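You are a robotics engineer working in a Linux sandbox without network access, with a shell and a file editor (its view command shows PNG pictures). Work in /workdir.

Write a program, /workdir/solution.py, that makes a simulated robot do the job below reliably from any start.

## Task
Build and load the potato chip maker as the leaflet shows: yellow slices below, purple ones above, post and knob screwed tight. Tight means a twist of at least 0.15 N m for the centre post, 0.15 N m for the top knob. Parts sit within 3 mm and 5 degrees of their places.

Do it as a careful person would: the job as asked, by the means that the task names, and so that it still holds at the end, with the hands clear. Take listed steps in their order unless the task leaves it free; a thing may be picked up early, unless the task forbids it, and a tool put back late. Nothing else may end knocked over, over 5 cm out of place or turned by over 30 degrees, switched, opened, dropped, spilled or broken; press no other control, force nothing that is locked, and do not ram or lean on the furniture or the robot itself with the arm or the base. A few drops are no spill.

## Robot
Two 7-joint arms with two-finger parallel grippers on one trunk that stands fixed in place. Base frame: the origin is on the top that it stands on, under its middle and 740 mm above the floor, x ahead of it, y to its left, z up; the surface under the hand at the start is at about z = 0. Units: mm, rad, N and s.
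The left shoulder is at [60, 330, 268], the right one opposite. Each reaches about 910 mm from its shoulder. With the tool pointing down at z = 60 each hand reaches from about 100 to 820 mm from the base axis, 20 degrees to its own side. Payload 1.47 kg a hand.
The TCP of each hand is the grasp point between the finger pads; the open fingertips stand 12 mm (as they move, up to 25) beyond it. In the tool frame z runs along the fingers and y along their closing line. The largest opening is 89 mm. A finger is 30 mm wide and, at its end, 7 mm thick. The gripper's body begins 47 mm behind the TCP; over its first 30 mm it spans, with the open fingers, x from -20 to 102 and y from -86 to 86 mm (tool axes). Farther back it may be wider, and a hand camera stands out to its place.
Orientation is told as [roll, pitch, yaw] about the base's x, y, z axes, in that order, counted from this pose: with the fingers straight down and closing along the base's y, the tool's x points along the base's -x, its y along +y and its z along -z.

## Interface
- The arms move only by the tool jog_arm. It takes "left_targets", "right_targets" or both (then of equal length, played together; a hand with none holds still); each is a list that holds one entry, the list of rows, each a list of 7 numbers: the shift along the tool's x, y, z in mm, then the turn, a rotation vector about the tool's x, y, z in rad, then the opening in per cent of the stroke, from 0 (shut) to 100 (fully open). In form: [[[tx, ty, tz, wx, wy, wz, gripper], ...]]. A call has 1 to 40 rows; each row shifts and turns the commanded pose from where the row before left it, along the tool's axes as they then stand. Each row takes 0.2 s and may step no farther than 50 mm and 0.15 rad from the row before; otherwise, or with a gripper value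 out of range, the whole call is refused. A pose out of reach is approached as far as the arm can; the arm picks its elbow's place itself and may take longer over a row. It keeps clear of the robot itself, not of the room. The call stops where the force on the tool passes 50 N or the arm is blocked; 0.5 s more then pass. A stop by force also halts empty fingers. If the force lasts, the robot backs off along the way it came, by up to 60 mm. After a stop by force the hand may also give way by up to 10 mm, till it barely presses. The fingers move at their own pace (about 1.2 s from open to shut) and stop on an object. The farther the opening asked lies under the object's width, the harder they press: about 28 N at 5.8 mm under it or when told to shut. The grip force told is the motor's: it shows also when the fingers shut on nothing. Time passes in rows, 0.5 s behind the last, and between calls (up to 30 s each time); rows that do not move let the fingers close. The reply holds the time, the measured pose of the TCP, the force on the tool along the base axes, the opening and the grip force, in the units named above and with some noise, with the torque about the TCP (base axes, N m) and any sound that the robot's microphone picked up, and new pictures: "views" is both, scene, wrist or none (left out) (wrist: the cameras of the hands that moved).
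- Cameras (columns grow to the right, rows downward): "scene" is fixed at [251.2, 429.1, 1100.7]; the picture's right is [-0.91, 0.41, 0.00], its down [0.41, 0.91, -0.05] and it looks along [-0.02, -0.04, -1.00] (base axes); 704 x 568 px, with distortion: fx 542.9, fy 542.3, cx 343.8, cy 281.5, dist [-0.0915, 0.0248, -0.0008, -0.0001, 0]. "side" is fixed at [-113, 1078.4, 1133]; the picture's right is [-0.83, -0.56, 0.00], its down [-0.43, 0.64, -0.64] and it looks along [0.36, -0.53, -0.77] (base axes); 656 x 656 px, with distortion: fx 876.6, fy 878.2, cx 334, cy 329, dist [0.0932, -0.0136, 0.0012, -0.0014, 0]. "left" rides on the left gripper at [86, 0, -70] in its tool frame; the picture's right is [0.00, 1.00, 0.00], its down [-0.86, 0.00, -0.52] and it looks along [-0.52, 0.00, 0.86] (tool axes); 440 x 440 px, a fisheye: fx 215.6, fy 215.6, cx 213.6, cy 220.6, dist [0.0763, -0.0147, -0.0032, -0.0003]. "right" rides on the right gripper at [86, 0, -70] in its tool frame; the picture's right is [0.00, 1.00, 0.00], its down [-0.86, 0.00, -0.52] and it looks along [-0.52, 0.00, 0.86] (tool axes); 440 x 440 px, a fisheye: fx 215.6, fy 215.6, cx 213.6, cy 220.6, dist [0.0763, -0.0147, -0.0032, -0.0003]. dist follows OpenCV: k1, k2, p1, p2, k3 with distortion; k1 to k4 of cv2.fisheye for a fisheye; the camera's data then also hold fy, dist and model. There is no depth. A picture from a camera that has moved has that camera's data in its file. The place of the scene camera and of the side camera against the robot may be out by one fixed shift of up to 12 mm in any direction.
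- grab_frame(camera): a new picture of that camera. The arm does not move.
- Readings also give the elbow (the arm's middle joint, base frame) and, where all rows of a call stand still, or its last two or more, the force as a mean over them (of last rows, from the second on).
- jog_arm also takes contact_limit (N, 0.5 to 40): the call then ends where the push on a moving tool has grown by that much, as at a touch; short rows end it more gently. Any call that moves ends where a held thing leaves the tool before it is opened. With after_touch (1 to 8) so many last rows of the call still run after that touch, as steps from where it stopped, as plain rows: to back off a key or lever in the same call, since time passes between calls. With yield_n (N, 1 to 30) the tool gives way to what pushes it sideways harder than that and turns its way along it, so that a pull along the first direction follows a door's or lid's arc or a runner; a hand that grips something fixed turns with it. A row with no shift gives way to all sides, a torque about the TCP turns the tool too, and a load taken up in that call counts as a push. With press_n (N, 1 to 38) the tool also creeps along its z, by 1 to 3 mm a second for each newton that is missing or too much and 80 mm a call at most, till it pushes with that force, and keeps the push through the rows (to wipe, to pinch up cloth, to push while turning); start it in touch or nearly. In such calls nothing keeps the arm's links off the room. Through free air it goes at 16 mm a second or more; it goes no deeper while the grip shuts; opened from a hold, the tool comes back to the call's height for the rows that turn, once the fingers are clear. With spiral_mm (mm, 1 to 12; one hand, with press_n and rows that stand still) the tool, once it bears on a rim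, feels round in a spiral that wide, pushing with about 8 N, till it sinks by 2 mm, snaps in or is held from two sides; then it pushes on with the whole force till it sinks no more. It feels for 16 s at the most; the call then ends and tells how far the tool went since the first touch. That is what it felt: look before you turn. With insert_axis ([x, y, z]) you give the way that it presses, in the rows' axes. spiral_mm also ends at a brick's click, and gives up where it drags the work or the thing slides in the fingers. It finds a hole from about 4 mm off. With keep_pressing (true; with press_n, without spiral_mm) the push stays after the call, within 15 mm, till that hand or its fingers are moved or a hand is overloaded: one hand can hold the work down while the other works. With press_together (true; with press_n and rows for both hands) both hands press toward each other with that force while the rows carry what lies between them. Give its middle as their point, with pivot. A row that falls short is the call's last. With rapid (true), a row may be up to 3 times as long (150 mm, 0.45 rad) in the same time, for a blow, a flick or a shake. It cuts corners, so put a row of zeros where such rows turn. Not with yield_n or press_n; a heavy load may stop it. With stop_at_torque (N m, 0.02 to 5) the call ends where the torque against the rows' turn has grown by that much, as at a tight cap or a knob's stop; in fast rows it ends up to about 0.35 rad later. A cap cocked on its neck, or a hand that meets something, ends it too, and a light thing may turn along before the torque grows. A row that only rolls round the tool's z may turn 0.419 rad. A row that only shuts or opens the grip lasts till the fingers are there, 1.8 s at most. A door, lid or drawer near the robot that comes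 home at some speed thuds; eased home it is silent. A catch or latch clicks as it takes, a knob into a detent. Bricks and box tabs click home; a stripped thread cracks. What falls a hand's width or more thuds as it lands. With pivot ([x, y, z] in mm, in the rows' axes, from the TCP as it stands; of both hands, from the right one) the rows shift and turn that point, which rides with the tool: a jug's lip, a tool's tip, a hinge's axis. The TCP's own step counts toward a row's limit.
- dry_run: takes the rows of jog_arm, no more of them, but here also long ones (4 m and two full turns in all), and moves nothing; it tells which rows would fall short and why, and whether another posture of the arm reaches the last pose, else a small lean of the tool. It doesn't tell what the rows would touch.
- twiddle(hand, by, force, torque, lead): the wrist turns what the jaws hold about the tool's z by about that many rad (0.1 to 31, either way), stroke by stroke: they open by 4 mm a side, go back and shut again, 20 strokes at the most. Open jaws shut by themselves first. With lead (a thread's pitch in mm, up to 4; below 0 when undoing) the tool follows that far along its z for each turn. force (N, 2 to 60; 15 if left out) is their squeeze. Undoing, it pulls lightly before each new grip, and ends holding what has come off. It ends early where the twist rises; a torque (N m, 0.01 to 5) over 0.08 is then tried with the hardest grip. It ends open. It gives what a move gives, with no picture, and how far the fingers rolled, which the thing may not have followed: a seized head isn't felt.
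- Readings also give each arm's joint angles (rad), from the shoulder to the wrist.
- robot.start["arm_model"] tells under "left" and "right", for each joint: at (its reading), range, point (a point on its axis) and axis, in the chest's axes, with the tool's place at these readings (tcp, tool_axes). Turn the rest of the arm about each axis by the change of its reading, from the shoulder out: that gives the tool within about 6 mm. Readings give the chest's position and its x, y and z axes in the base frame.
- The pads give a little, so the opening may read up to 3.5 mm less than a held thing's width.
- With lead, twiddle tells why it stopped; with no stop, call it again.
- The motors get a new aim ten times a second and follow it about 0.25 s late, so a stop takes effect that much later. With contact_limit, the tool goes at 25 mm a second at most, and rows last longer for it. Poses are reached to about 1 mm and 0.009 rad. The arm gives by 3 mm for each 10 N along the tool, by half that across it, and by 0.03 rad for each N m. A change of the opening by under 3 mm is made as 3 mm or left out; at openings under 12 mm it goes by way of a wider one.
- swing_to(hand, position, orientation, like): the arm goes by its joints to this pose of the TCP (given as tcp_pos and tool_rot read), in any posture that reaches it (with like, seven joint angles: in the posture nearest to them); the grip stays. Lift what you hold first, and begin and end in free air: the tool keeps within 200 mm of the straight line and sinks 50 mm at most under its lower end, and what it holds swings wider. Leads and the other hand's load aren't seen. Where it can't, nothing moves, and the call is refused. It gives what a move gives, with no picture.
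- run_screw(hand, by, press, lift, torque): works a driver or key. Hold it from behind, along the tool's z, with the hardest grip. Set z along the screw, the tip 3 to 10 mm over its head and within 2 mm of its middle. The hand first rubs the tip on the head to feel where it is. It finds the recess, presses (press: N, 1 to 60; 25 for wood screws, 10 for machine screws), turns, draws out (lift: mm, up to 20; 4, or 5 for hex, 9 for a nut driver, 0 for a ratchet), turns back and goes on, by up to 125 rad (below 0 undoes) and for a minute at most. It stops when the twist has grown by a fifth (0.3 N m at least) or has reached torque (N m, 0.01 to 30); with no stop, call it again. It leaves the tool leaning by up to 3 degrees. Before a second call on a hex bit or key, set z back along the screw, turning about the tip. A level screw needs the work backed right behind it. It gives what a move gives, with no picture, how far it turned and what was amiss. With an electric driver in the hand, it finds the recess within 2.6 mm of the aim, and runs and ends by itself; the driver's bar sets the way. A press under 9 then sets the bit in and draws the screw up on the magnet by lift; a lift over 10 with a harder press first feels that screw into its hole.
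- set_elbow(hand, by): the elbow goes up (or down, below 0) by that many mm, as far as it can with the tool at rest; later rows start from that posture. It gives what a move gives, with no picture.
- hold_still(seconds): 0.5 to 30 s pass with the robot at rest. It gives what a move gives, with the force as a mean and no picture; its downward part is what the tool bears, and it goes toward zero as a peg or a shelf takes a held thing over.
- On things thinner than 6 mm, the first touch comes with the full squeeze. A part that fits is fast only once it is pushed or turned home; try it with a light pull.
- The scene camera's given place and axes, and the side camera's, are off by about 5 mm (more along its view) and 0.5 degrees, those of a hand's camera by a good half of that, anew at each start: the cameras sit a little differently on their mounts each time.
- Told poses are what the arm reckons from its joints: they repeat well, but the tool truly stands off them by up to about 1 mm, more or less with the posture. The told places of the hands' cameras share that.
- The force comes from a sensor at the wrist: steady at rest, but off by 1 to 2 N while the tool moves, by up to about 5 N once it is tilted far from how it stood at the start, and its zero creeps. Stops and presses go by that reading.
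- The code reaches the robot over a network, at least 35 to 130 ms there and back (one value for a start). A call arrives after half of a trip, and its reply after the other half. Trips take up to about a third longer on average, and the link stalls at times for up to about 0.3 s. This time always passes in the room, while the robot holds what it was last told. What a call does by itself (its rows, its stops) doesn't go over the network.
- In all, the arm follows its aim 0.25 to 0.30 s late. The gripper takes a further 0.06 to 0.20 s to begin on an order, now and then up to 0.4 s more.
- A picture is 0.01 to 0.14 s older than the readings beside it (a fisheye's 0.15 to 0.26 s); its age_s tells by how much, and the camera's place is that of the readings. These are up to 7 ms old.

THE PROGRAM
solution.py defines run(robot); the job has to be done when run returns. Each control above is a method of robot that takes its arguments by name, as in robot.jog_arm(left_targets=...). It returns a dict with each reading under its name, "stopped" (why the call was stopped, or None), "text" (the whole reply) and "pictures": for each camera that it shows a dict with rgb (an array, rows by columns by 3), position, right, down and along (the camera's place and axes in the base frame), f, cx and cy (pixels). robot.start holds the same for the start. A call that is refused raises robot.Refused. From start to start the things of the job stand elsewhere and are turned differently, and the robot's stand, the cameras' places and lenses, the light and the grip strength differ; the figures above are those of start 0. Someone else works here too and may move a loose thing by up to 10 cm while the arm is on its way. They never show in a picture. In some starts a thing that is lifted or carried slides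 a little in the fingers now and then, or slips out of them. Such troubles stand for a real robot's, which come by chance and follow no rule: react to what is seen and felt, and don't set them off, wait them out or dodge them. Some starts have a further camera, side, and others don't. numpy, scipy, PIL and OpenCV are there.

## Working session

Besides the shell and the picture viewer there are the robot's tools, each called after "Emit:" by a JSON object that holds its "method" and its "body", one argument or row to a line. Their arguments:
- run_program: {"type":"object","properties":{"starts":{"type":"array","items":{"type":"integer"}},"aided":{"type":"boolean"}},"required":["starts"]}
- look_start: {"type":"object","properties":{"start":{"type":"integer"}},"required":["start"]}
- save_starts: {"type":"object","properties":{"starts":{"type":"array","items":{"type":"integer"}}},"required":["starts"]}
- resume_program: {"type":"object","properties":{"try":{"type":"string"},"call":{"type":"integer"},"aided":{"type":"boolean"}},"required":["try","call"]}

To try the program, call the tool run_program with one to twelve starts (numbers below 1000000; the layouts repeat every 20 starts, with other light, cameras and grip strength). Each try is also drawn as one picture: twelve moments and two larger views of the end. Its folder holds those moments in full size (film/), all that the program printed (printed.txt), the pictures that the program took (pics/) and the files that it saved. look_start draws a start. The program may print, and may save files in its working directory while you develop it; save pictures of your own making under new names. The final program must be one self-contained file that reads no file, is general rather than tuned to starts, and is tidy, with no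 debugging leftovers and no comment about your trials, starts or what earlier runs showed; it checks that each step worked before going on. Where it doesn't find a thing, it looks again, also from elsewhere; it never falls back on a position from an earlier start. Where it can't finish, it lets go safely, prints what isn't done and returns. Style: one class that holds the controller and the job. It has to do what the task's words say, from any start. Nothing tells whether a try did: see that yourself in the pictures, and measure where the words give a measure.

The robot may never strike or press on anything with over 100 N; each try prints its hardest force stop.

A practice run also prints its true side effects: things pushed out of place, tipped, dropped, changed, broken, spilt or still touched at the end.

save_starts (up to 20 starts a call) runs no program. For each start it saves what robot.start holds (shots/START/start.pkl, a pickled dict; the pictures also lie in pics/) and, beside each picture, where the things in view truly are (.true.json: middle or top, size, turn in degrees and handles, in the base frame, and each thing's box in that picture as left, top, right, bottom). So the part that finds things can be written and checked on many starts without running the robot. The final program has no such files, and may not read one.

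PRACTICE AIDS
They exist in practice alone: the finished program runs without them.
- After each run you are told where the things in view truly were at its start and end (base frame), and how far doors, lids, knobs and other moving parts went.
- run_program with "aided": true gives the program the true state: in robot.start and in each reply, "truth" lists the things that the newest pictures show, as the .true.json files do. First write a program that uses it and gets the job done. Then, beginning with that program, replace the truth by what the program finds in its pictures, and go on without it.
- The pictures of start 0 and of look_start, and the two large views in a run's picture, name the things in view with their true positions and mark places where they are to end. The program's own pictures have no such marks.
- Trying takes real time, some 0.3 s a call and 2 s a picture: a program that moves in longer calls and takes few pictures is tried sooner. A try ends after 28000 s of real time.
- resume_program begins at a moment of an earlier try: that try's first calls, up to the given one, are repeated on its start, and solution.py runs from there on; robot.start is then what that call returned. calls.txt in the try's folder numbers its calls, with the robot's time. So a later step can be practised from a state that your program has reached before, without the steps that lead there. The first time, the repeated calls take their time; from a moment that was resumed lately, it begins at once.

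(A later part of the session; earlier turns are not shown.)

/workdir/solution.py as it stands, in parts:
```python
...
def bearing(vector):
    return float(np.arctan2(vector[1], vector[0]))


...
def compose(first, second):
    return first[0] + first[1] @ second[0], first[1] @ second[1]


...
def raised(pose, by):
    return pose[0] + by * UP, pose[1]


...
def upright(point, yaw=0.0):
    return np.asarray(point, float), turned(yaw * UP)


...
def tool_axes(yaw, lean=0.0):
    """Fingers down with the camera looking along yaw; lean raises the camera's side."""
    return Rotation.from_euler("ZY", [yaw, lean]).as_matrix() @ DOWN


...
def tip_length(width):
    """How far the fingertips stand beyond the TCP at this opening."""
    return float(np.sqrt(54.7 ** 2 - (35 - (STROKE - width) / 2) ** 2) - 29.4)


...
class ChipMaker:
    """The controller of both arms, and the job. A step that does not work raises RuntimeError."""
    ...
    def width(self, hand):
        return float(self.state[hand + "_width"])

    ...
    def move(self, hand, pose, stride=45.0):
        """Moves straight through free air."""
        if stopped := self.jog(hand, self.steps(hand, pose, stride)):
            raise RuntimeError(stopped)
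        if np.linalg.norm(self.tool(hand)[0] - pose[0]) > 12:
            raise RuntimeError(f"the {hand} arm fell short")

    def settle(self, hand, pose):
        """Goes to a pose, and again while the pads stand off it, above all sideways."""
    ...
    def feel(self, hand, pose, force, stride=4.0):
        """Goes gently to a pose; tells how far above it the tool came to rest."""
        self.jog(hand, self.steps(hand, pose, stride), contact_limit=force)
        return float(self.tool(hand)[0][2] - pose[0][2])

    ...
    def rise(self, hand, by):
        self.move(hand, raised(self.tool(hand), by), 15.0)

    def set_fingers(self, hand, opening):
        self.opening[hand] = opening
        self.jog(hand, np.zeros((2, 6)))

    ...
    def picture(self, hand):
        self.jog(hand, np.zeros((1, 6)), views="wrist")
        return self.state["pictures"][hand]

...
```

```bash
cd /workdir/runs; grep -h "sound" 037_*/log.txt | sed 's/.*sound/sound/' | cut -c1-60 | sort | uniq -c | sort -rn | head; echo 114; awk -F'[][ ]' '$2>1130' 037_start114/log.txt | grep -v "pinch\|leans\|stock" | cut -c1-170 | head -40; echo 103; awk -F'[][ ]' '$2>596 && $2<625' 037_start103/log.txt | cut -c1-220; echo 308; grep -B3 -A3 "50 N\|force on" 037_start308/log.txt | cut -c1-220 | head -12; echo 309;  awk -F'[][ ]' '$2>70 && $2<150' 037_start309/log.txt | cut -c1-170 | grep -v "leans\|stock" | (head -8; tail -6)
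```

```text
114
[1138 1750.2] width 41.9 1.5 [-0.1, 0.0, 1.2]
[1140 1752.4] in hand purple [-4.7 -0.1  3.2] [-0.1  1.  -0. ] 0.8 0.62
[1143 1756.5] in hand purple [-0.2  0.   0.2] [-0.2 -0.2 -0. ] 0.78 0.75
[1150 1770.1] meet -0.79 [-0.09  0.64 -0.44] [-0.127, -0.518, 0.005, 2.396, 0.798, 1.445, 1.265] [0.799, -0.028, 0.073, 2.033, 0.84, 0.663, 0.309] 
[1151 1771.7]   jog_arm {'heard': 'thud'}
[1151 1771.7] width 0.0 16.9 [1.7, 0.0, -1.6]
[1151 1771.7] SETBACK the fingers missed the purple slice
[1152 1773.2] STEP load 1
[1156 1779.8] in hand purple [7.9 0.  5.9] [-0.   0.4  0. ] 0.9 0.1
[1156 1779.8] SETBACK the purple slice slipped out of the fingers
[1157 1781.3] STEP load 1
[1159 1785.3] see ring 1 [328.9   3.1  86.2] 97.9 1.0 0.79
[1161 1788.0] confirm rack [345.6 343.3   1.6] 95.3 1.0 0.96
[1164 1793.4] confirm rack [344.7 342.7   1.1] 95.3 0.9 0.94
[1164 1793.4] slice purple [ 0.7 -0.8 -0. ] 1.0 0.8
[1167 1797.5] grab purple left miss [-0.  -0.2  0.1] [-0.66, -0.393, -0.108, 3.016, 0.469, 0.908, -2.594]
[1168 1799.1] width 2.4 18.2 [-0.7, 0.2, 0.6]
[1173 1806.9] see ring 1 [329.3   3.6  85.8] 97.7 0.61 0.75
[1178 1812.9] slice down 4 -0.13 slid [-0.   0.   0.5] [-0.   0.2  0.1] [-0.5, 0.1, 0.3]
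[1187 1827.8] stray purple [329.35   3.57   0.  ] [(array([357.6, 134.8,   4.8]), 14, 0.68, np.float32(0.79))]
[1193 1840.3] stray purple [357.55 134.85   0.  ] [(array([357. , 136.4,   0.7]), 14, 1.0, np.float32(0.86))]
[1193 1840.3] stray truth [357.0, 136.0, 1.0] 90 141.0 [0.0, 3.0]
[1193 1840.3] stray truth [357.0, 136.0, 1.0] 90 141.0 [0.0, 3.0]
[1201 1854.2] pick right 44.0 4.4 [-0.31  0.41 -1.36] 0.71 yaw -1.69 slant 0.16
[1207 1861.1]   jog_arm {'stopped': "stopped in row 6 (right hand): the force on the tool changed by as much as was asked"}
[1207 1861.1] pick down 10.07 [-0.29  0.35 -5.08] [1.5, -0.3, -1.3]
[1207 1861.1] SETBACK the fingers met something on their way round the purple slice
[1208 1862.5] STEP load 1
[1211 1866.0] see ring 1 [328.3   2.9  86.2] 98.3 1.0 0.68
[1218 1877.8] confirm rack [345.5 343.3   1.5] 95.2 1.0 1.0
[1224 1887.8] stray purple [356.96 136.42   0.  ] [(array([357.1, 136.3,   0.7]), 14, 1.0, np.float32(0.87))]
[1224 1887.8] stray truth [357.0, 136.0, 1.0] 90 141.0 [0.0, 3.0]
[1232 1901.6] pick right 44.0 4.4 [-0.42  0.33 -1.38] 0.72 yaw -1.68 slant 0.17
[1239 1909.6]   jog_arm {'stopped': "stopped in row 7 (right hand): the force on the tool changed by as much as was asked"}
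[1239 1909.6] pick down 10.06 [-0.22  0.26 -5.09] [1.3, -0.2, -0.8]
[1239 1909.6] SETBACK the fingers met something on their way round the purple slice
[1240 1910.9] STEP load 1
[1243 1914.8] see ring 1 [329.    2.8  86.3] 98.3 1.0 0.65
[1250 1927.3] confirm rack [345.7 343.    1.5] 95.3 1.0 1.0
[1256 1937.3] stray purple [357.09 136.32   0.  ] [(array([357.1, 136.3,   0.1]), 13, 1.0, np.float32(0.87))]
103
[598 965.5] pinch 1.8 42.9 [1.4, 1.7, 1.6] [0.5, -0.1, -0.7] [359.6 630.   42.1] [-0. -0. -1.]
[598 965.5] width 42.9 1.6 [0.5, -0.1, -0.7]
[600 967.5] in hand purple [-3.5 -0.   3.3] [-0.1 -0.7  0. ] 0.81 0.94
[603 972.0] in hand purple [-0.  -0.1 -0. ] [-0.  -0.1 -0. ] 0.81 1.0
[610 985.6] meet -0.78 [ 0.71  0.29 -0.06] [-0.131, -0.515, -0.002, 2.41, 0.777, 1.433, 1.25] [0.796, -0.026, 0.08, 2.033, 0.827, 0.658, 0.325] 
[611 986.6]   jog_arm {'stopped': 'stopped in row 1 (left hand): the held thing left the tool; the commanded pose is now the measured one'}
[611 986.6] width 2.3 24.4 [-0.4, 1.0, 0.3]
[613 989.6] SETBACK the place is out of reach
[614 991.1] STEP load 1
[614 991.1] SETBACK the place is out of reach
[615 992.8]   jog_arm {'stopped': 'stopped in row 5 (left hand): the arm was blocked (hand on something outside); the commanded pose is now the measured one'}
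[615 992.8] STEP load 1
[615 992.8] SETBACK the place is out of reach
[616 993.8]   jog_arm {'stopped': 'stopped in row 2 (left hand): the arm was blocked (hand on something outside); the commanded pose is now the measured one', 'hardest press of base, trunk or arm so far': '47 N'}
[616 993.8] STEP load 1
[616 993.8] SETBACK the place is out of reach
[617 994.7]   jog_arm {'stopped': 'stopped in row 2 (left hand): the arm was blocked (hand on something outside); the commanded pose is now the measured one', 'hardest press of base, trunk or arm so far': '47 N'}
[617 994.7] STEP load 1
[618 996.7]   swing_to {'hardest press of base, trunk or arm so far': '47 N'}
[619 997.6]   swing_to {'hardest press of base, trunk or arm so far': '47 N'}
[620 999.5]   swing_to {'hardest press of base, trunk or arm so far': '47 N'}
[621 1001.7]   swing_to {'hardest press of base, trunk or arm so far': '47 N'}
[622 1002.7]   jog_arm {'hardest press of base, trunk or arm so far': '47 N'}
[623 1003.5]   jog_arm {'hardest press of base, trunk or arm so far': '47 N'}
[623 1003.5] see ring 1 [283.9 330.7  86.2] 33.5 0.5 0.94
[624 1004.8]   jog_arm {'hardest press of base, trunk or arm so far': '47 N'}
308
[21 37.9] width 29.9 28.3 [-0.4, -0.2, 0.8]
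[26 46.0] in hand ring [1.4 0.1 1.2] [ 1.1 -0.3  3.4] 0.81 0.9
[26 46.0] confirm dish [329.2   0.3  -0. ] 0.0 0.43 0.86
[29 49.0]   jog_arm {'stopped': "stopped in row 3 (right hand): the force on the tool changed by as much as was asked"}
[30 56.6]   jog_arm {'stopped': "stopped in row 33 (right hand): the force on the tool changed by as much as was asked"}
[30 56.6] lower 32.08 28.9 [-1.55  0.49 -2.89]
[31 57.9]   jog_arm {'stopped': "stopped in row 3 (right hand): the force on the tool changed by as much as was asked"}
[31 57.9] lower 3.18 0.0 [-1.55  0.49 -2.89]
[31 57.9] slip on 2.18 [-1.3   0.49 -1.92] [-0.3, 0.0, 0.6]
[37 65.6] see ring 0 [329.3   0.2  10.3] 39.2 1.0 0.73
--
[72 121.3] stray yellow [338.4 125.4   0. ] [(array([320.4, 130.8,   2.6]), 13, 1.0, np.float32(0.89))]
309
[73 105.9] pinch 1.8 42.4 [1.9, 1.5, 2.2] [0.2, 0.0, 0.6] [423.6 427.8  41.5] [ 0. -0. -1.]
[73 105.9] width 42.4 2.2 [0.2, 0.0, 0.6]
[75 108.0] in hand yellow [-6.1 -0.1  4.5] [ 0.1  6.3 -0. ] 0.81 0.64
[78 112.4] in hand yellow [-0.8  0.1  1. ] [ 0.  -0.6  0. ] 0.83 0.94
[86 124.9] meet -0.84 [-0.64  0.28  0.97] [-0.18, -0.499, -0.002, 2.426, 0.827, 1.466, 1.187] [0.801, -0.035, 0.07, 2.061, 0.946, 0.642, 0.222] 
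[87 125.9]   jog_arm {'stopped': 'stopped in row 1 (left hand): the held thing left the tool; the commanded pose is now the measured one'}
[87 125.9] width 0.0 21.3 [-0.2, -0.2, -0.2]
[87 125.9] SETBACK the fingers missed the yellow slice
```

```bash
cd /workdir/runs; echo 308; grep -n "stopped" 037_start308/log.txt | grep -v "as was asked\|torque" | cut -c1-250; echo 309; grep "stray y\|pick " 037_start309/log.txt | cut -c1-150 | sed -n 4,14p; echo 114; grep "pick down\|heard" 037_start114/log.txt | cut -c1-120; echo 117; grep -B3 "missed the yellow" 037_start117/log.txt | cut -c1-130; cd ../dev; sed -n '/def pick_up/,/def pinch_rim/p' p3_job.py | grep "self.log"; cat res.py; head -20 lib.py
```

```text
308
85:[179 282.1]   jog_arm {'stopped': 'stopped in row 2 (left hand): the held thing left the tool; the commanded pose is now the measured one'}
101:[220 338.5]   jog_arm {'stopped': 'stopped in row 2 (left hand): the force on the tool passed its limit at 50 N (the readings are from after the stop); the commanded pose is now the measured one'}
121:[273 416.5]   jog_arm {'stopped': 'stopped in row 1 (left hand): the held thing left the tool; the commanded pose is now the measured one'}
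242:[682 1100.7]   jog_arm {'stopped': 'stopped in row 10 (left hand): the held thing left the tool; the commanded pose is now the measured one', 'heard': 'thud'}
309
[124 178.5] stray yellow [357.4  193.95   0.  ] []
[130 191.4] stray yellow [300.   193.95   0.  ] []
[136 204.3] stray yellow [300.    33.95   0.  ] [(array([500.6, -61.8,  -1.8]), 7, 0.98, np.float32(0.92))]
[142 217.6] stray yellow [400.   -61.78   0.  ] [(array([499. , -61.3,  -1.2]), 9, 1.0, np.float32(0.92))]
[145 223.3] pick left 44.0 4.4 [-0.8   0.08  0.62] 0.73 yaw 2.36 slant 0.0
[148 226.7] pick down 30.49 [ -0.12  -0.63 -25.49] [-0.9, 0.4, 0.2]
[162 249.1] stray yellow [400.   -61.25   0.  ] [(array([498.8, -61.4,  -1.9]), 9, 1.0, np.float32(0.95))]
[165 255.1] pick left 44.0 4.4 [-0.95  0.14  0.76] 0.76 yaw 2.36 slant 0.0
[170 260.5] pick down 28.97 [ -0.46  -0.07 -23.97] [-1.7, 1.2, 0.7]
[184 282.1] stray yellow [400.   -61.35   0.  ] [(array([499. , -60.9,  -2.8]), 9, 1.0, np.float32(0.95))]
[187 288.4] pick left 44.0 4.4 [-1.22  0.05  1.34] 0.75 yaw 2.36 slant 0.0
114
[96 142.1]   jog_arm {'heard': 'thud'}
[512 836.9] pick down -0.48 [-0.07 -0.05  5.48] [-0.3, -0.1, 0.7]
[543 879.0] pick down 0.61 [-0.1   0.33  4.39] [-0.3, -0.2, 0.3]
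[624 1008.1] pick down 4.65 [0.53 0.03 0.35] [-0.6, 0.2, 1.8]
[661 1056.6] pick down 9.56 [-0.59  0.61 -4.53] [-1.2, 0.2, 1.3]
[685 1091.0] pick down 5.08 [-0.48  0.34 -0.08] [-0.7, 0.3, 1.2]
[765 1219.4] pick down 3.99 [0.01 0.33 1.01] [-0.3, 0.0, 1.4]
[807 1273.8] pick down 4.56 [-0.14 -0.64  0.44] [0.0, 0.0, 0.9]
[845 1324.3] pick down 4.86 [-0.29  0.06  0.14] [-0.3, -0.2, 0.9]
[929 1454.3] pick down 4.42 [-0.05 -0.04  0.58] [-0.9, 0.3, 0.9]
[968 1505.6] pick down 4.78 [0.41 1.   0.22] [-0.6, 0.0, 0.7]
[1010 1560.6] pick down 4.32 [ 0.56 -0.35  0.68] [-0.7, 0.2, 0.5]
[1088 1686.3] pick down 3.86 [ 0.04 -0.1   1.14] [-0.5, 0.2, 0.7]
[1126 1737.2] pick down 4.52 [ 0.59 -0.1   0.48] [-0.6, 0.3, 0.9]
[1151 1771.7]   jog_arm {'heard': 'thud'}
[1207 1861.1] pick down 10.07 [-0.29  0.35 -5.08] [1.5, -0.3, -1.3]
[1239 1909.6] pick down 10.06 [-0.22  0.26 -5.09] [1.3, -0.2, -0.8]
[1271 1959.5] pick down 8.91 [ 0.07 -0.18 -3.95] [1.2, -0.6, -1.2]
[1305 2011.6] pick down 9.9 [ 0.48  0.68 -4.85] [1.0, -0.7, -1.3]
[1328 2048.2] pick down 15.16 [-2.29  2.42 -9.61] [-1.1, 0.2, 1.2]
[1352 2086.5] pick down 9.86 [ 0.42  0.82 -4.8 ] [1.2, -0.8, -1.2]
[1402 2155.0] pick down 9.88 [ 0.13  1.21 -4.75] [1.4, -0.6, -1.3]
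117
[196 305.7] meet -0.83 [-0.8  -0.29  0.47] [-0.131, -0.515, -0.002, 2.41, 0.827, 1.449, 1.246] [0.754, -0.038, 0.122, 2.065, 0.932
[197 306.6]   jog_arm {'stopped': 'stopped in row 1 (left hand): the held thing left the tool; the commanded pose is now the measu
[197 306.6] width 0.0 20.3 [0.8, -1.8, -0.8]
[197 306.6] SETBACK the fingers missed the yellow slice
--
[513 792.0] meet -0.84 [-0.95 -0.77  1.  ] [-0.143, -0.508, -0.007, 2.409, 0.827, 1.461, 1.23] [0.787, -0.033, 0.086, 2.056, 0.932
[514 792.9]   jog_arm {'stopped': 'stopped in row 1 (left hand): the held thing left the tool; the commanded pose is now the measu
[514 792.9] width 0.0 18.0 [1.2, -1.3, -1.3]
[514 792.9] SETBACK the fingers missed the yellow slice
--
[1027 1526.1] meet -0.79 [-0.13 -0.32 -0.25] [-0.14, -0.515, -0.007, 2.416, 0.787, 1.436, 1.236] [0.813, -0.03, 0.066, 2.04, 0.848
[1028 1527.5]   jog_arm {'heard': 'thud'}
[1028 1527.5] width 0.0 20.1 [1.7, -1.4, -0.8]
[1028 1527.5] SETBACK the fingers missed the yellow slice
        self.log("pick", hand, width, costs[index], seen.pose[0] - thing[0], seen.match, "yaw", bearing(-tool[1][:, 0]), "slant", slant(-tool[1][:, 2]))
        self.log("pick down", left, (self.tool(hand)[0] - tool[0]) @ tool[1], self.state[hand + "_contact_force"])
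# res.py run call "step what" [nsteps] [extra hook file defining dev_more(job)]
import sys,base64,os
run,call,step=sys.argv[1:4]; n=int(sys.argv[4]) if len(sys.argv)>4 else 99
blob=base64.b64encode(open(f'/workdir/runs/{run}/s{int(call):03d}.pkl','rb').read()).decode()
t=f'''
def dev_hook(job):
    import base64
    job.__dict__.update(pickle.loads(base64.b64decode("{blob}")))
    plan=job.plan(); i=[f"{{p[-2].__name__}} {{p[-1]}}" for p in plan].index("{step}")
    job.plan=lambda: plan[i:i+{n}]
    if 'dev_more' in globals(): dev_more(job)
'''+(open(sys.argv[5]).read() if len(sys.argv)>5 else '')
open('/workdir/dev/_res.py','w').write(t); os.system('/workdir/dev/mk.sh _res.py')
import pickle,json,glob,time
exec(open('/workdir/dev/p1_head.py').read()+open('/workdir/dev/p2_vis.py').read())
CAM0 = (np.array([86.0, 0.0, -70.0]),
          Rotation.from_matrix([[0, -0.8557, -0.5174], [1, 0, 0], [0, -0.5174, 0.8557]]).as_matrix())
np.set_printoptions(suppress=True,precision=2,linewidth=220)
def calib(pic):
    told=told_pose(pic); tool=compose(told,invert(CAM0)); f=fit_fingers(make_view(pic,told),tool)
    return compose(invert(f.pose),told),f.match
def hview(pic,mount,width):
    tool=compose(told_pose(pic),invert(CAM0)); v=make_view(pic,compose(tool,mount)); hide_hand(v,tool,width); v.tool=tool; return v
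def pk(f):
    d=pickle.load(open(f,'rb')); h,p=list(d['pictures'].items())[0]; return p,d['last'].get(h+'_width'),d
def truth(s):
    T={}
    for f in glob.glob(f'/workdir/shots/{s}/pics/*.true.json'):
        for t in json.load(open(f))['things']: T[(t['name'],tuple(t['centre']))]=t
    return list(T.values())
def draw(v,items,sc=2):
    im=v.rgb.copy(); im[v.free==0]*=0.6; im=cv2.resize(im.astype(np.uint8),None,fx=sc,fy=sc,interpolation=cv2.INTER_CUBIC)
    for ol,pose in items:
```

```bash
cd /workdir/dev; grep -h "EXP 9" ../runs/*/log.txt | cut -c1-150 | head -4; cat > h_rim.py <<'E'


def run(robot):
    job = ChipMaker(robot); hand = "left"; job.opening[hand] = 50.0
    rng = np.random.default_rng(SEED); res = {}
    def where():
        job.picture(hand)
        return [t for t in job.state.get('truth') or [] if 'purple' in t['name'] and t['centre'][1] < 350 and t['centre'][2] < 60][0]
    yaw = bearing(-job.tool(hand)[1][:, 0]); t = where()
    for n, (gap, opening) in enumerate([(0, 42.2)] + TRIALS):
        c = np.array([*t['centre'][:2], 1.5]); axes = tool_axes(yaw + (n > 0) * rng.uniform(-0.6, 0.6))
        tool = compose((c, axes), upright([9 if n == 0 else 0, (n > 0) * rng.uniform(-1, 1), -tip_length(44)]))
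        job.settle(hand, raised(tool, 8))
        job.feel(hand, raised(tool, -5), 3, 1.0)
        floor = job.tool(hand); goal = raised((floor[0], axes), gap + tip_length(opening) - tip_length(job.width(hand)))
        for _ in range(3):
            job.move(hand, goal)
            if abs(job.tool(hand)[0][2] - goal[0][2]) < 0.15: break
        z = job.tool(hand)[0][2]
        job.set_fingers(hand, opening); st = job.state['stopped']; job.set_fingers(hand, opening)
        o = f"{z - goal[0][2]:+.1f}/{job.width(hand)}/{job.state[hand + '_gripper_force']}/{job.tool(hand)[0][2] - z:+.1f}" + ('!' if st else '')
        job.rise(hand, 8); t = where(); ok = t['centre'][2] > 4
        res.setdefault((gap, opening), []).append(('OK' if ok else 'no') + o)
        if n == 0: job.move(hand, (job.tool(hand)[0] + [-5, -45, 0], job.tool(hand)[1]), 10); t = where()
        if ok: job.rise(hand, -6.5)
        job.set_fingers(hand, 50); job.rise(hand, 15)
    for k, v in res.items(): print(k, *v)
E
(cat final_v1.py h_rim.py; echo 'SEED=1; TRIALS=[(g,o) for g in (0.3,0.6,1.0) for o in (43.0,42.2)]*6') > ../solution.py
```

```text
[128 185.3] EXP 9 [297.   471.66  28.72] 36.5 [(40.0, 8.0), (40.0, 7.6), (40.0, 7.7), (40.0, 7.9), (40.0, 7.2)] [-0.7, -0.2, 2.4]
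[135 193.4] EXP 9 [296.7  472.04  29.65] 41 8 [(42.1, 2.2), (42.1, 2.2), (42.1, 2.5), (42.1, 1.6), (42.1, 2.3)] [-0.2, 0.2, 0.3]
[15 808.0] EXP 9 [254.4  614.04  29.84] 41.5 5 [(50.4, 0.8), (41.6, 0.8), (41.6, 0.7), (41.6, 0.5), (41.6, 0.1)] [0.1, 0.5, -0.7]
[31 824.6] EXP 9.1 [254.4  614.04  29.84] 40.5 5 [(40.9, 0.4), (40.9, 0.4), (40.9, 0.7), (40.9, 1.3), (40.9, 0.1)] [-0.4, 0.5, -0.4]
```

Emit:
{"method": "resume_program", "body": {
  "try": "032_start308",
  "call": 475,
  "aided": true
}}

```text
start 308: the program ran to its end; ended at 1316 s after 450 calls; force stops 0; side effects: ch slice15 broken; picture: runs/038_start308/film.png
truly, at the start (base frame, mm): drip dish middle [330.0, 0.0, 21.0], turned 86.0 degrees; slotted ring middle [234.0, -375.0, 13.0], turned -87.0 degrees; yellow potato slice middle [245.0, 340.0, 28.0], turned -82.0 degrees; yellow potato slice middle [288.0, 346.0, 28.0], turned -82.0 degrees; yellow potato slice middle [332.0, 352.0, 28.0], turned -82.0 degrees; yellow potato slice middle [376.0, 358.0, 28.0], turned -82.0 degrees; yellow potato slice middle [419.0, 364.0, 28.0], turned -82.0 degrees; yellow potato slice middle [463.0, 370.0, 28.0], turned -82.0 degrees; slotted ring middle [380.0, -278.0, 13.0], turned -87.0 degrees; purple potato slice middle [234.0, 419.0, 28.0], turned -82.0 degrees; purple potato slice middle [278.0, 425.0, 28.0], turned -82.0 degrees; purple potato slice middle [321.0, 431.0, 28.0], turned -82.0 degrees; purple potato slice middle [365.0, 437.0, 28.0], turned -82.0 degrees; purple potato slice middle [408.0, 443.0, 28.0], turned -82.0 degrees; purple potato slice middle [452.0, 449.0, 28.0], turned -82.0 degrees; centre post middle [401.0, -407.0, 49.0], turned 93.0 degrees
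truly, at the end (base frame, mm): drip dish middle [330.0, 1.0, 21.0], turned 87.0 degrees; slotted ring middle [330.0, 2.0, 19.0], turned -20.0 degrees; yellow potato slice middle [293.0, -30.0, 35.0], turned -140.0 degrees; yellow potato slice middle [367.0, 33.0, 35.0], turned 40.0 degrees; yellow potato slice middle [282.0, 19.0, 35.0], turned -20.0 degrees; yellow potato slice middle [321.0, 51.0, 35.0], turned -80.0 degrees; slotted ring middle [330.0, 1.0, 95.0], turned -20.0 degrees; purple potato slice middle [234.0, 419.0, 28.0], turned -82.0 degrees; purple potato slice middle [278.0, 425.0, 28.0], turned -82.0 degrees; purple potato slice middle [321.0, 431.0, 28.0], turned -82.0 degrees; purple potato slice middle [365.0, 437.0, 28.0], turned -82.0 degrees; purple potato slice middle [408.0, 443.0, 28.0], turned -82.0 degrees; purple potato slice middle [463.0, 259.0, 1.0], turned 154.0 degrees; centre post middle [330.0, 1.0, 72.0], turned 148.0 degrees; top knob middle [330.0, 1.0, 118.0], turned 86.0 degrees; slice rack middle [349.0, 393.0, 9.0], turned -82.0 degrees
(0, 42.2) OK-0.0/42.5/1.1/+0.1
(0.3, 43.0) OK-0.1/43.5/0.1/+0.1 no-0.1/42.8/0.0/+0.2 no-0.4/42.8/0.1/+1.2 no-0.9/42.8/0.8/+0.8 no-0.1/42.8/0.0/-0.2 no-0.0/42.8/0.1/+0.0
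(0.3, 42.2) OK-0.4/41.5/2.5/+0.3 no+0.3/41.5/0.0/-0.3 no-0.0/41.5/0.0/+0.2 no-0.1/41.5/0.1/+0.0 no-0.1/42.2/0.0/+0.0 no-0.1/42.2/0.0/-0.3
(0.6, 43.0) no+0.5/43.5/0.0/+0.0 no-0.4/42.8/0.0/-0.1 no-0.1/42.8/0.0/-0.1 no-0.1/42.8/0.1/+0.0 no+0.7/42.8/0.0/-0.1 no-0.4/42.8/0.1/+0.1
(0.6, 42.2) OK-0.6/41.5/2.8/+0.3 no-0.3/41.5/0.1/+0.0 no+0.8/41.5/0.1/-0.1 no+0.4/41.5/0.0/-0.5 no-0.0/42.2/0.1/-0.1 no-0.6/42.2/0.2/+0.1
(1.0, 43.0) OK-0.2/43.5/0.4/-0.9 no-1.1/42.8/0.1/+0.4 no-0.9/42.8/0.0/+0.2 no+0.0/42.8/0.1/+0.0 no+0.1/42.8/0.0/+0.0 no+0.1/42.8/0.1/-0.1
(1.0, 42.2) no-0.9/41.5/0.0/+0.3! no+0.6/41.5/0.0/-0.1 no-0.1/41.5/0.1/+0.1 no-0.1/41.5/0.1/-0.1 no+0.7/42.2/0.0/-0.1 no+0.1/42.2/0.2/+0.0
```

```bash
cd /workdir/dev; python3 - <<'E'
t=open('h_rim.py').read()
a=t.index("        for _ in range(3):"); b=t.index("        z = job.tool")
t=t[:a]+"        job.move(hand, (goal[0], floor[1]))\n"+t[b:]
t=t.replace('[(0, 42.2)] + TRIALS','[(1.0, 42.2)] + TRIALS').replace('{z - goal[0][2]:+.1f}/','{z - tip_length(opening):.1f}/')
open('h_rim.py','w').write(t)
E
(cat final_v1.py h_rim.py; echo 'SEED=1; TRIALS=[(g,42.3) for g in (0.9,1.3,1.7)]*8') > ../solution.py
```

```text
(no output)
```

Emit:
{"method": "resume_program", "body": {
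  "try": "032_start308",
  "call": 475,
  "aided": true
}}

```text
start 308: the program ran to its end; ended at 1107 s after 262 calls; force stops 0; side effects: none; picture: runs/039_start308/film.png
truly, at the start (base frame, mm): drip dish middle [330.0, 0.0, 21.0], turned 86.0 degrees; slotted ring middle [234.0, -375.0, 13.0], turned -87.0 degrees; yellow potato slice middle [245.0, 340.0, 28.0], turned -82.0 degrees; yellow potato slice middle [288.0, 346.0, 28.0], turned -82.0 degrees; yellow potato slice middle [332.0, 352.0, 28.0], turned -82.0 degrees; yellow potato slice middle [376.0, 358.0, 28.0], turned -82.0 degrees; yellow potato slice middle [419.0, 364.0, 28.0], turned -82.0 degrees; yellow potato slice middle [463.0, 370.0, 28.0], turned -82.0 degrees; slotted ring middle [380.0, -278.0, 13.0], turned -87.0 degrees; purple potato slice middle [234.0, 419.0, 28.0], turned -82.0 degrees; purple potato slice middle [278.0, 425.0, 28.0], turned -82.0 degrees; purple potato slice middle [321.0, 431.0, 28.0], turned -82.0 degrees; purple potato slice middle [365.0, 437.0, 28.0], turned -82.0 degrees; purple potato slice middle [408.0, 443.0, 28.0], turned -82.0 degrees; purple potato slice middle [452.0, 449.0, 28.0], turned -82.0 degrees; centre post middle [401.0, -407.0, 49.0], turned 93.0 degrees
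truly, at the end (base frame, mm): drip dish middle [330.0, 1.0, 21.0], turned 87.0 degrees; slotted ring middle [330.0, 2.0, 19.0], turned -20.0 degrees; yellow potato slice middle [293.0, -30.0, 35.0], turned -140.0 degrees; yellow potato slice middle [367.0, 33.0, 35.0], turned 40.0 degrees; yellow potato slice middle [282.0, 19.0, 35.0], turned -20.0 degrees; yellow potato slice middle [321.0, 51.0, 35.0], turned -80.0 degrees; slotted ring middle [330.0, 1.0, 95.0], turned -20.0 degrees; purple potato slice middle [234.0, 419.0, 28.0], turned -82.0 degrees; purple potato slice middle [278.0, 425.0, 28.0], turned -82.0 degrees; purple potato slice middle [321.0, 431.0, 28.0], turned -82.0 degrees; purple potato slice middle [365.0, 437.0, 28.0], turned -82.0 degrees; purple potato slice middle [408.0, 443.0, 28.0], turned -82.0 degrees; purple potato slice middle [457.0, 260.0, 1.0], turned 151.0 degrees; centre post middle [330.0, 1.0, 72.0], turned 148.0 degrees; top knob middle [330.0, 1.0, 118.0], turned 86.0 degrees; slice rack middle [349.0, 393.0, 9.0], turned -82.0 degrees
(1.0, 42.2) OK1.4/42.2/0.9/+0.2
(0.9, 42.3) no1.3/42.5/0.1/+0.0 no1.5/42.8/0.3/+0.0 no1.3/42.8/0.8/+0.0 OK1.3/42.8/0.3/-0.1 no0.6/43.9/0.0/+0.3! no1.4/42.2/0.2/+0.0 no1.7/42.2/0.0/-0.1 no1.3/42.2/0.2/+0.0
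(1.3, 42.3) OK1.1/42.8/0.9/-0.1 no1.4/42.8/0.7/+0.0 no1.3/42.8/0.6/+0.2 no1.4/42.8/0.3/+0.1 no1.4/42.2/0.1/+0.0 no1.2/42.2/0.1/-0.1 no1.5/42.2/0.2/+0.1 no1.3/42.2/0.1/+0.0
(1.7, 42.3) no1.9/42.5/0.0/+0.0 no1.7/42.5/0.0/+0.2 no2.0/42.5/0.1/+0.0 no1.7/42.8/0.0/+0.0 no1.5/42.2/0.0/-0.1 no1.9/42.2/0.1/+0.2 no1.7/42.2/0.1/+0.0 no1.2/42.2/0.0/+0.0
```

```bash
cd /workdir/dev; python3 - <<'E'
t=open('h_rim.py').read()
t=t.replace("st = job.state['stopped']; job.set_fingers(hand, opening)","st = job.state['stopped']; job.set_fingers(hand, opening); job.rise(hand, -gap - 0.2); job.set_fingers(hand, opening)")
t=t.replace("""- z:+.1f}" + (""","""- z:+.1f}/{job.state[hand + '_contact_force'][2]}" + (""")
open('h_rim.py','w').write(t)
E
(cat final_v1.py h_rim.py; echo 'SEED=1; TRIALS=[(g,o) for g in (0.9,1.4) for o in (42.5,41.8)]*7') > ../solution.py
```

```text
(no output)
```

Emit:
{"method": "resume_program", "body": {
  "try": "032_start308",
  "call": 475,
  "aided": true
}}

```text
start 308: the program ran to its end; ended at 1226 s after 380 calls; force stops 0; side effects: none; picture: runs/040_start308/film.png
truly, at the start (base frame, mm): drip dish middle [330.0, 0.0, 21.0], turned 86.0 degrees; slotted ring middle [234.0, -375.0, 13.0], turned -87.0 degrees; yellow potato slice middle [245.0, 340.0, 28.0], turned -82.0 degrees; yellow potato slice middle [288.0, 346.0, 28.0], turned -82.0 degrees; yellow potato slice middle [332.0, 352.0, 28.0], turned -82.0 degrees; yellow potato slice middle [376.0, 358.0, 28.0], turned -82.0 degrees; yellow potato slice middle [419.0, 364.0, 28.0], turned -82.0 degrees; yellow potato slice middle [463.0, 370.0, 28.0], turned -82.0 degrees; slotted ring middle [380.0, -278.0, 13.0], turned -87.0 degrees; purple potato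 slice middle [234.0, 419.0, 28.0], turned -82.0 degrees; purple potato slice middle [278.0, 425.0, 28.0], turned -82.0 degrees; purple potato slice middle [321.0, 431.0, 28.0], turned -82.0 degrees; purple potato slice middle [365.0, 437.0, 28.0], turned -82.0 degrees; purple potato slice middle [408.0, 443.0, 28.0], turned -82.0 degrees; purple potato slice middle [452.0, 449.0, 28.0], turned -82.0 degrees; centre post middle [401.0, -407.0, 49.0], turned 93.0 degrees
truly, at the end (base frame, mm): drip dish middle [330.0, 1.0, 21.0], turned 87.0 degrees; slotted ring middle [330.0, 2.0, 19.0], turned -20.0 degrees; yellow potato slice middle [293.0, -30.0, 35.0], turned -140.0 degrees; yellow potato slice middle [367.0, 33.0, 35.0], turned 40.0 degrees; yellow potato slice middle [282.0, 19.0, 35.0], turned -20.0 degrees; yellow potato slice middle [321.0, 51.0, 35.0], turned -80.0 degrees; slotted ring middle [330.0, 1.0, 95.0], turned -20.0 degrees; purple potato slice middle [234.0, 419.0, 28.0], turned -82.0 degrees; purple potato slice middle [278.0, 425.0, 28.0], turned -82.0 degrees; purple potato slice middle [321.0, 431.0, 28.0], turned -82.0 degrees; purple potato slice middle [365.0, 437.0, 28.0], turned -82.0 degrees; purple potato slice middle [408.0, 443.0, 28.0], turned -82.0 degrees; purple potato slice middle [461.0, 258.0, 1.0], turned 155.0 degrees; centre post middle [330.0, 1.0, 72.0], turned 148.0 degrees; top knob middle [330.0, 1.0, 118.0], turned 86.0 degrees; slice rack middle [349.0, 393.0, 9.0], turned -82.0 degrees
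(1.0, 42.2) OK1.6/42.5/0.7/-0.8/1.4
(0.9, 42.5) no1.1/42.5/0.9/+0.6/4.7 no1.3/42.2/0.1/-1.0/0.6 no1.1/42.5/0.5/-0.7/0.7 no1.5/42.5/0.0/-0.9/-0.1 no1.4/42.5/0.0/-1.0/0.7 no1.4/42.5/0.0/-1.0/0.1 no1.1/42.5/0.1/-0.8/0.3
(0.9, 41.8) no0.9/42.2/0.1/-0.8/2.3! no1.0/42.2/0.1/-0.8/0.4 no1.6/42.5/0.0/-1.5/0.3 no1.1/42.5/0.7/-0.8/0.7 no1.2/42.5/0.1/-1.1/0.4 no1.5/41.5/0.1/-0.4/2.2 no1.1/41.5/0.7/-1.0/0.5
(1.4, 42.5) OK1.5/42.2/0.1/-1.0/0.7 no1.2/42.5/0.1/-1.0/0.7 no1.4/42.5/0.1/-1.2/0.0 no1.3/42.5/0.1/-1.2/0.3 no1.4/42.5/0.3/-1.2/0.4 no1.3/42.5/0.2/-0.9/0.4 no1.4/42.5/0.1/-1.1/0.5
(1.4, 41.8) no1.3/42.2/0.3/-1.0/0.3 no1.1/42.5/0.2/-0.9/0.9 no1.5/42.5/0.0/-1.1/0.0 no1.5/42.5/0.0/-1.1/0.0 no1.3/42.5/0.0/-1.2/0.4 no1.8/41.1/0.0/-1.5/1.4 OK1.0/41.5/0.1/-0.6/0.9
```

```bash
cd /workdir/dev; sed -i 's/; job.rise(hand, -gap - 0.2); job.set_fingers(hand, opening)//' h_rim.py
(cat final_v1.py h_rim.py; echo 'SEED=2; TRIALS=[(g,42.2) for g in (0.2,0.4,0.6)]*9') | sed 's/\[(1.0, 42.2)\] + TRIALS/[(0.4, 42.2)] + TRIALS/' > ../solution.py
```

```text
(no output)
```

Emit:
{"method": "resume_program", "body": {
  "try": "032_start308",
  "call": 475,
  "aided": true
}}

```text
start 308: the program ran to its end; ended at 1153 s after 305 calls; force stops 0; side effects: none; picture: runs/041_start308/film.png
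truly, at the start (base frame, mm): drip dish middle [330.0, 0.0, 21.0], turned 86.0 degrees; slotted ring middle [234.0, -375.0, 13.0], turned -87.0 degrees; yellow potato slice middle [245.0, 340.0, 28.0], turned -82.0 degrees; yellow potato slice middle [288.0, 346.0, 28.0], turned -82.0 degrees; yellow potato slice middle [332.0, 352.0, 28.0], turned -82.0 degrees; yellow potato slice middle [376.0, 358.0, 28.0], turned -82.0 degrees; yellow potato slice middle [419.0, 364.0, 28.0], turned -82.0 degrees; yellow potato slice middle [463.0, 370.0, 28.0], turned -82.0 degrees; slotted ring middle [380.0, -278.0, 13.0], turned -87.0 degrees; purple potato slice middle [234.0, 419.0, 28.0], turned -82.0 degrees; purple potato slice middle [278.0, 425.0, 28.0], turned -82.0 degrees; purple potato slice middle [321.0, 431.0, 28.0], turned -82.0 degrees; purple potato slice middle [365.0, 437.0, 28.0], turned -82.0 degrees; purple potato slice middle [408.0, 443.0, 28.0], turned -82.0 degrees; purple potato slice middle [452.0, 449.0, 28.0], turned -82.0 degrees; centre post middle [401.0, -407.0, 49.0], turned 93.0 degrees
truly, at the end (base frame, mm): drip dish middle [330.0, 1.0, 21.0], turned 87.0 degrees; slotted ring middle [330.0, 2.0, 19.0], turned -20.0 degrees; yellow potato slice middle [293.0, -30.0, 35.0], turned -140.0 degrees; yellow potato slice middle [367.0, 33.0, 35.0], turned 40.0 degrees; yellow potato slice middle [282.0, 19.0, 35.0], turned -20.0 degrees; yellow potato slice middle [321.0, 51.0, 35.0], turned -80.0 degrees; slotted ring middle [330.0, 1.0, 95.0], turned -20.0 degrees; purple potato slice middle [234.0, 419.0, 28.0], turned -82.0 degrees; purple potato slice middle [278.0, 425.0, 28.0], turned -82.0 degrees; purple potato slice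 middle [321.0, 431.0, 28.0], turned -82.0 degrees; purple potato slice middle [365.0, 437.0, 28.0], turned -82.0 degrees; purple potato slice middle [408.0, 443.0, 28.0], turned -82.0 degrees; purple potato slice middle [461.0, 256.0, 1.0], turned 153.0 degrees; centre post middle [330.0, 1.0, 72.0], turned 148.0 degrees; top knob middle [330.0, 1.0, 118.0], turned 86.0 degrees; slice rack middle [349.0, 393.0, 9.0], turned -82.0 degrees
(0.4, 42.2) OK0.3/42.5/1.3/+0.1/0.2 no0.4/42.5/0.1/+0.3/0.0! no0.4/42.5/0.1/+0.0/0.1 no0.4/42.5/0.2/-0.1/0.1 no0.3/42.5/0.0/+0.1/0.0 no0.6/42.8/0.1/+0.0/-0.1 no0.4/42.8/0.1/+0.0/0.4 no0.4/42.8/0.0/+0.0/0.3 OK0.4/42.2/0.5/+0.1/1.0 OK0.2/42.5/0.4/+0.1/0.3
(0.2, 42.2) OK0.1/41.5/2.7/+0.3/0.5 no0.6/42.5/0.1/+0.0/0.1 no0.3/42.5/0.0/+0.0/0.1 no0.4/42.5/0.1/-0.1/0.4 no0.3/42.8/0.0/+0.0/0.1 no0.2/42.8/0.0/-0.1/-0.1 no0.4/42.8/0.2/-0.1/0.2 no0.3/42.8/0.0/-0.1/0.1 OK0.3/42.5/0.3/+0.0/0.8
(0.6, 42.2) no1.0/42.5/0.0/+0.1/0.1 no0.7/42.5/0.1/+0.2/0.3 no0.7/42.5/0.0/+0.1/0.5 no0.4/42.8/0.0/-0.1/-0.1 no0.4/42.8/0.1/+0.1/0.0 no0.6/42.8/0.1/+0.0/0.2 no0.1/42.8/0.1/-0.1/0.3 OK0.5/42.5/0.2/+0.0/0.4 no0.4/42.5/0.1/-0.1/0.2
```

```bash
cd /workdir/dev; (cat final_v1.py h_rim.py; echo 'SEED=3; TRIALS=[(g,o) for o in (43.6,43.3,43.0) for g in (0.3,0.7)*5]') | sed 's/\[(1.0, 42.2)\] + TRIALS/[(0.4, 43.2)] + TRIALS/' > ../solution.py
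```

```text
(no output)
```

Emit:
{"method": "resume_program", "body": {
  "try": "032_start308",
  "call": 475,
  "aided": true
}}

```text
start 308: the program ran to its end; ended at 1202 s after 350 calls; force stops 0; side effects: none; picture: runs/042_start308/film.png
truly, at the start (base frame, mm): drip dish middle [330.0, 0.0, 21.0], turned 86.0 degrees; slotted ring middle [234.0, -375.0, 13.0], turned -87.0 degrees; yellow potato slice middle [245.0, 340.0, 28.0], turned -82.0 degrees; yellow potato slice middle [288.0, 346.0, 28.0], turned -82.0 degrees; yellow potato slice middle [332.0, 352.0, 28.0], turned -82.0 degrees; yellow potato slice middle [376.0, 358.0, 28.0], turned -82.0 degrees; yellow potato slice middle [419.0, 364.0, 28.0], turned -82.0 degrees; yellow potato slice middle [463.0, 370.0, 28.0], turned -82.0 degrees; slotted ring middle [380.0, -278.0, 13.0], turned -87.0 degrees; purple potato slice middle [234.0, 419.0, 28.0], turned -82.0 degrees; purple potato slice middle [278.0, 425.0, 28.0], turned -82.0 degrees; purple potato slice middle [321.0, 431.0, 28.0], turned -82.0 degrees; purple potato slice middle [365.0, 437.0, 28.0], turned -82.0 degrees; purple potato slice middle [408.0, 443.0, 28.0], turned -82.0 degrees; purple potato slice middle [452.0, 449.0, 28.0], turned -82.0 degrees; centre post middle [401.0, -407.0, 49.0], turned 93.0 degrees
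truly, at the end (base frame, mm): drip dish middle [330.0, 1.0, 21.0], turned 87.0 degrees; slotted ring middle [330.0, 2.0, 19.0], turned -20.0 degrees; yellow potato slice middle [293.0, -30.0, 35.0], turned -140.0 degrees; yellow potato slice middle [367.0, 33.0, 35.0], turned 40.0 degrees; yellow potato slice middle [282.0, 19.0, 35.0], turned -20.0 degrees; yellow potato slice middle [321.0, 51.0, 35.0], turned -80.0 degrees; slotted ring middle [330.0, 1.0, 95.0], turned -20.0 degrees; purple potato slice middle [234.0, 419.0, 28.0], turned -82.0 degrees; purple potato slice middle [278.0, 425.0, 28.0], turned -82.0 degrees; purple potato slice middle [321.0, 431.0, 28.0], turned -82.0 degrees; purple potato slice middle [365.0, 437.0, 28.0], turned -82.0 degrees; purple potato slice middle [408.0, 443.0, 28.0], turned -82.0 degrees; purple potato slice middle [455.0, 255.0, 1.0], turned 148.0 degrees; centre post middle [330.0, 1.0, 72.0], turned 148.0 degrees; top knob middle [330.0, 1.0, 118.0], turned 86.0 degrees; slice rack middle [349.0, 393.0, 9.0], turned -82.0 degrees
(0.4, 43.2) OK0.4/43.2/0.6/+0.0/-0.1
(0.3, 43.6) OK0.3/43.5/0.8/-0.1/0.0 OK0.4/43.9/0.5/+0.0/0.5 OK0.3/43.9/0.0/+0.0/0.1 no0.3/43.9/0.1/-0.1/0.1 no0.5/43.9/0.0/-0.1/0.0
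(0.7, 43.6) OK0.6/43.5/0.3/+0.0/0.2 no0.4/43.5/0.0/+0.0/-0.1 no0.7/43.9/0.0/+0.0/0.3 no0.6/43.9/0.0/+0.0/0.4 no0.4/43.9/0.1/+0.3/-0.1
(0.3, 43.3) OK0.5/43.2/1.1/+0.0/0.1 OK0.5/43.2/0.9/-0.1/0.1 OK0.2/43.5/0.1/+0.1/0.7 OK0.3/43.5/0.7/+0.1/0.5 no0.5/43.5/0.1/+0.0/0.1
(0.7, 43.3) no0.6/43.2/0.4/+1.0/0.5 OK0.6/43.5/0.4/+0.0/0.4 OK0.6/43.5/0.7/+0.2/1.0 no0.4/43.5/0.2/+0.0/0.1 no0.7/43.9/0.1/+0.0/0.5
(0.3, 43.0) OK0.4/43.2/1.0/+0.0/0.0 OK0.3/43.5/1.6/+0.1/0.5 OK0.8/42.8/0.7/-0.1/0.1 OK0.3/43.5/1.0/+0.0/0.5 no0.5/43.2/0.7/+0.3/1.1
(0.7, 43.0) no0.3/43.2/0.6/+1.2/0.9 OK0.3/43.5/0.6/+0.1/0.2 OK0.6/43.2/0.9/+0.5/0.5 OK0.5/43.5/0.2/+0.0/-0.1 no0.8/42.8/0.4/+0.8/2.8
```

```bash
cd /workdir/dev; ls; wc -l p*.py final_v1.py; cp final_v1.py ../solution.py; cat final.py; cat mk.sh; cat sw.py; cat ev.sh
```

```text
_e.py
_h.py
_h2.py
_res.py
ba.pkl
ba.py
base.py
cam.py
drag.py
e1.py
e2.py
e3.py
e4.py
ed1.py
ed2.py
ed3.py
ed4.py
ev.sh
final.py
final_v1.py
fing.py
h_drop.py
h_pinch.py
h_rim.py
inh.py
lat.py
lib.py
mk.sh
p1_head.py
p2_v1.bak
p2_v2.bak
p2_v4.bak
p2_vis.py
p3_job.py
p3_v1.bak
p3_v2.bak
p3_v3.bak
p3_v4.bak
p3_v5.bak
p4_dev.py
res.py
sheet.py
sl.py
stray.py
strokes.py
sw.py
t1.py
t10.py
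t11.py
t12.py
t13.py
t14.py
t2.py
t20.py
t21.py
t22.py
t23.py
t24.py
t25.py
t26.py
t27.py
t3.py
t4.py
t5.py
t6.py
t7.py
t8.py
t9.py
w1.py
x1.py
x2.py
x3.py
x4.py
   154 p1_head.py
   521 p2_vis.py
   873 p3_job.py
    37 p4_dev.py
  1517 final_v1.py
  3102 total
# builds the final solution.py: no log lines, no wrapper
import re,py_compile
t=''.join(open('/workdir/dev/'+f).read() for f in ('p1_head.py','p2_vis.py','p3_job.py'))
t=t.replace('    def log(self, *words):\n        pass\n\n','')
t=''.join(l for l in t.splitlines(True) if not l.strip().startswith('self.log('))
t=re.sub(r'\n+(# -{60,} \w)',r'\n\n\n\1',t)
assert 'self.log' not in t and max(map(len,t.splitlines()))<=120
open('/workdir/solution.py','w').write(t); py_compile.compile('/workdir/solution.py',doraise=True); print(len(t.splitlines()),'lines')
#!/bin/sh
cd /workdir/dev; cat p1_head.py p2_vis.py p3_job.py p4_dev.py $1 > ../solution.py; python3 -m py_compile ../solution.py
import re
class Src:
    def __init__(s,f): s.f='/workdir/dev/'+f; s.t=open(s.f).read()
    def span(s,name):
        m=re.search(r'^    def %s\(.*?(?=\n    def |\n    # ---|\n\ndef run)'%name,s.t,re.S|re.M) or re.search(r'^def %s\(.*?(?=\n\n\S|\Z)'%name,s.t,re.S|re.M)
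        return m.start(),m.end()
    def swap(s,name,new):
        a,b=s.span(name); s.t=s.t[:a]+(new.strip('\n')+'\n' if new else '')+(s.t[b:] if new else s.t[b:].lstrip('\n')); s.save()
    def after(s,name,new):
        a,b=s.span(name); s.t=s.t[:b]+('\n' if s.t[a]==' ' else '\n\n')+new.strip('\n')+'\n'+s.t[b:]; s.save()
    def rep(s,a,b,n=1):
        assert s.t.count(a)==n,(a,s.t.count(a)); s.t=s.t.replace(a,b); s.save()
    def save(s): open(s.f,'w').write(s.t)
H,V,J=Src('p1_head.py'),Src('p2_vis.py'),Src('p3_job.py')
#!/bin/sh
cd /workdir; date; for d in runs/$1_*; do echo $d $(grep -o "so far.*" $d/log.txt | tail -1); grep -E "SETBACK|again|short|Error|sound|REFUSED|posture|blocked$2" $d/log.txt | cut -c1-200 | head -${3:-14}; done
```

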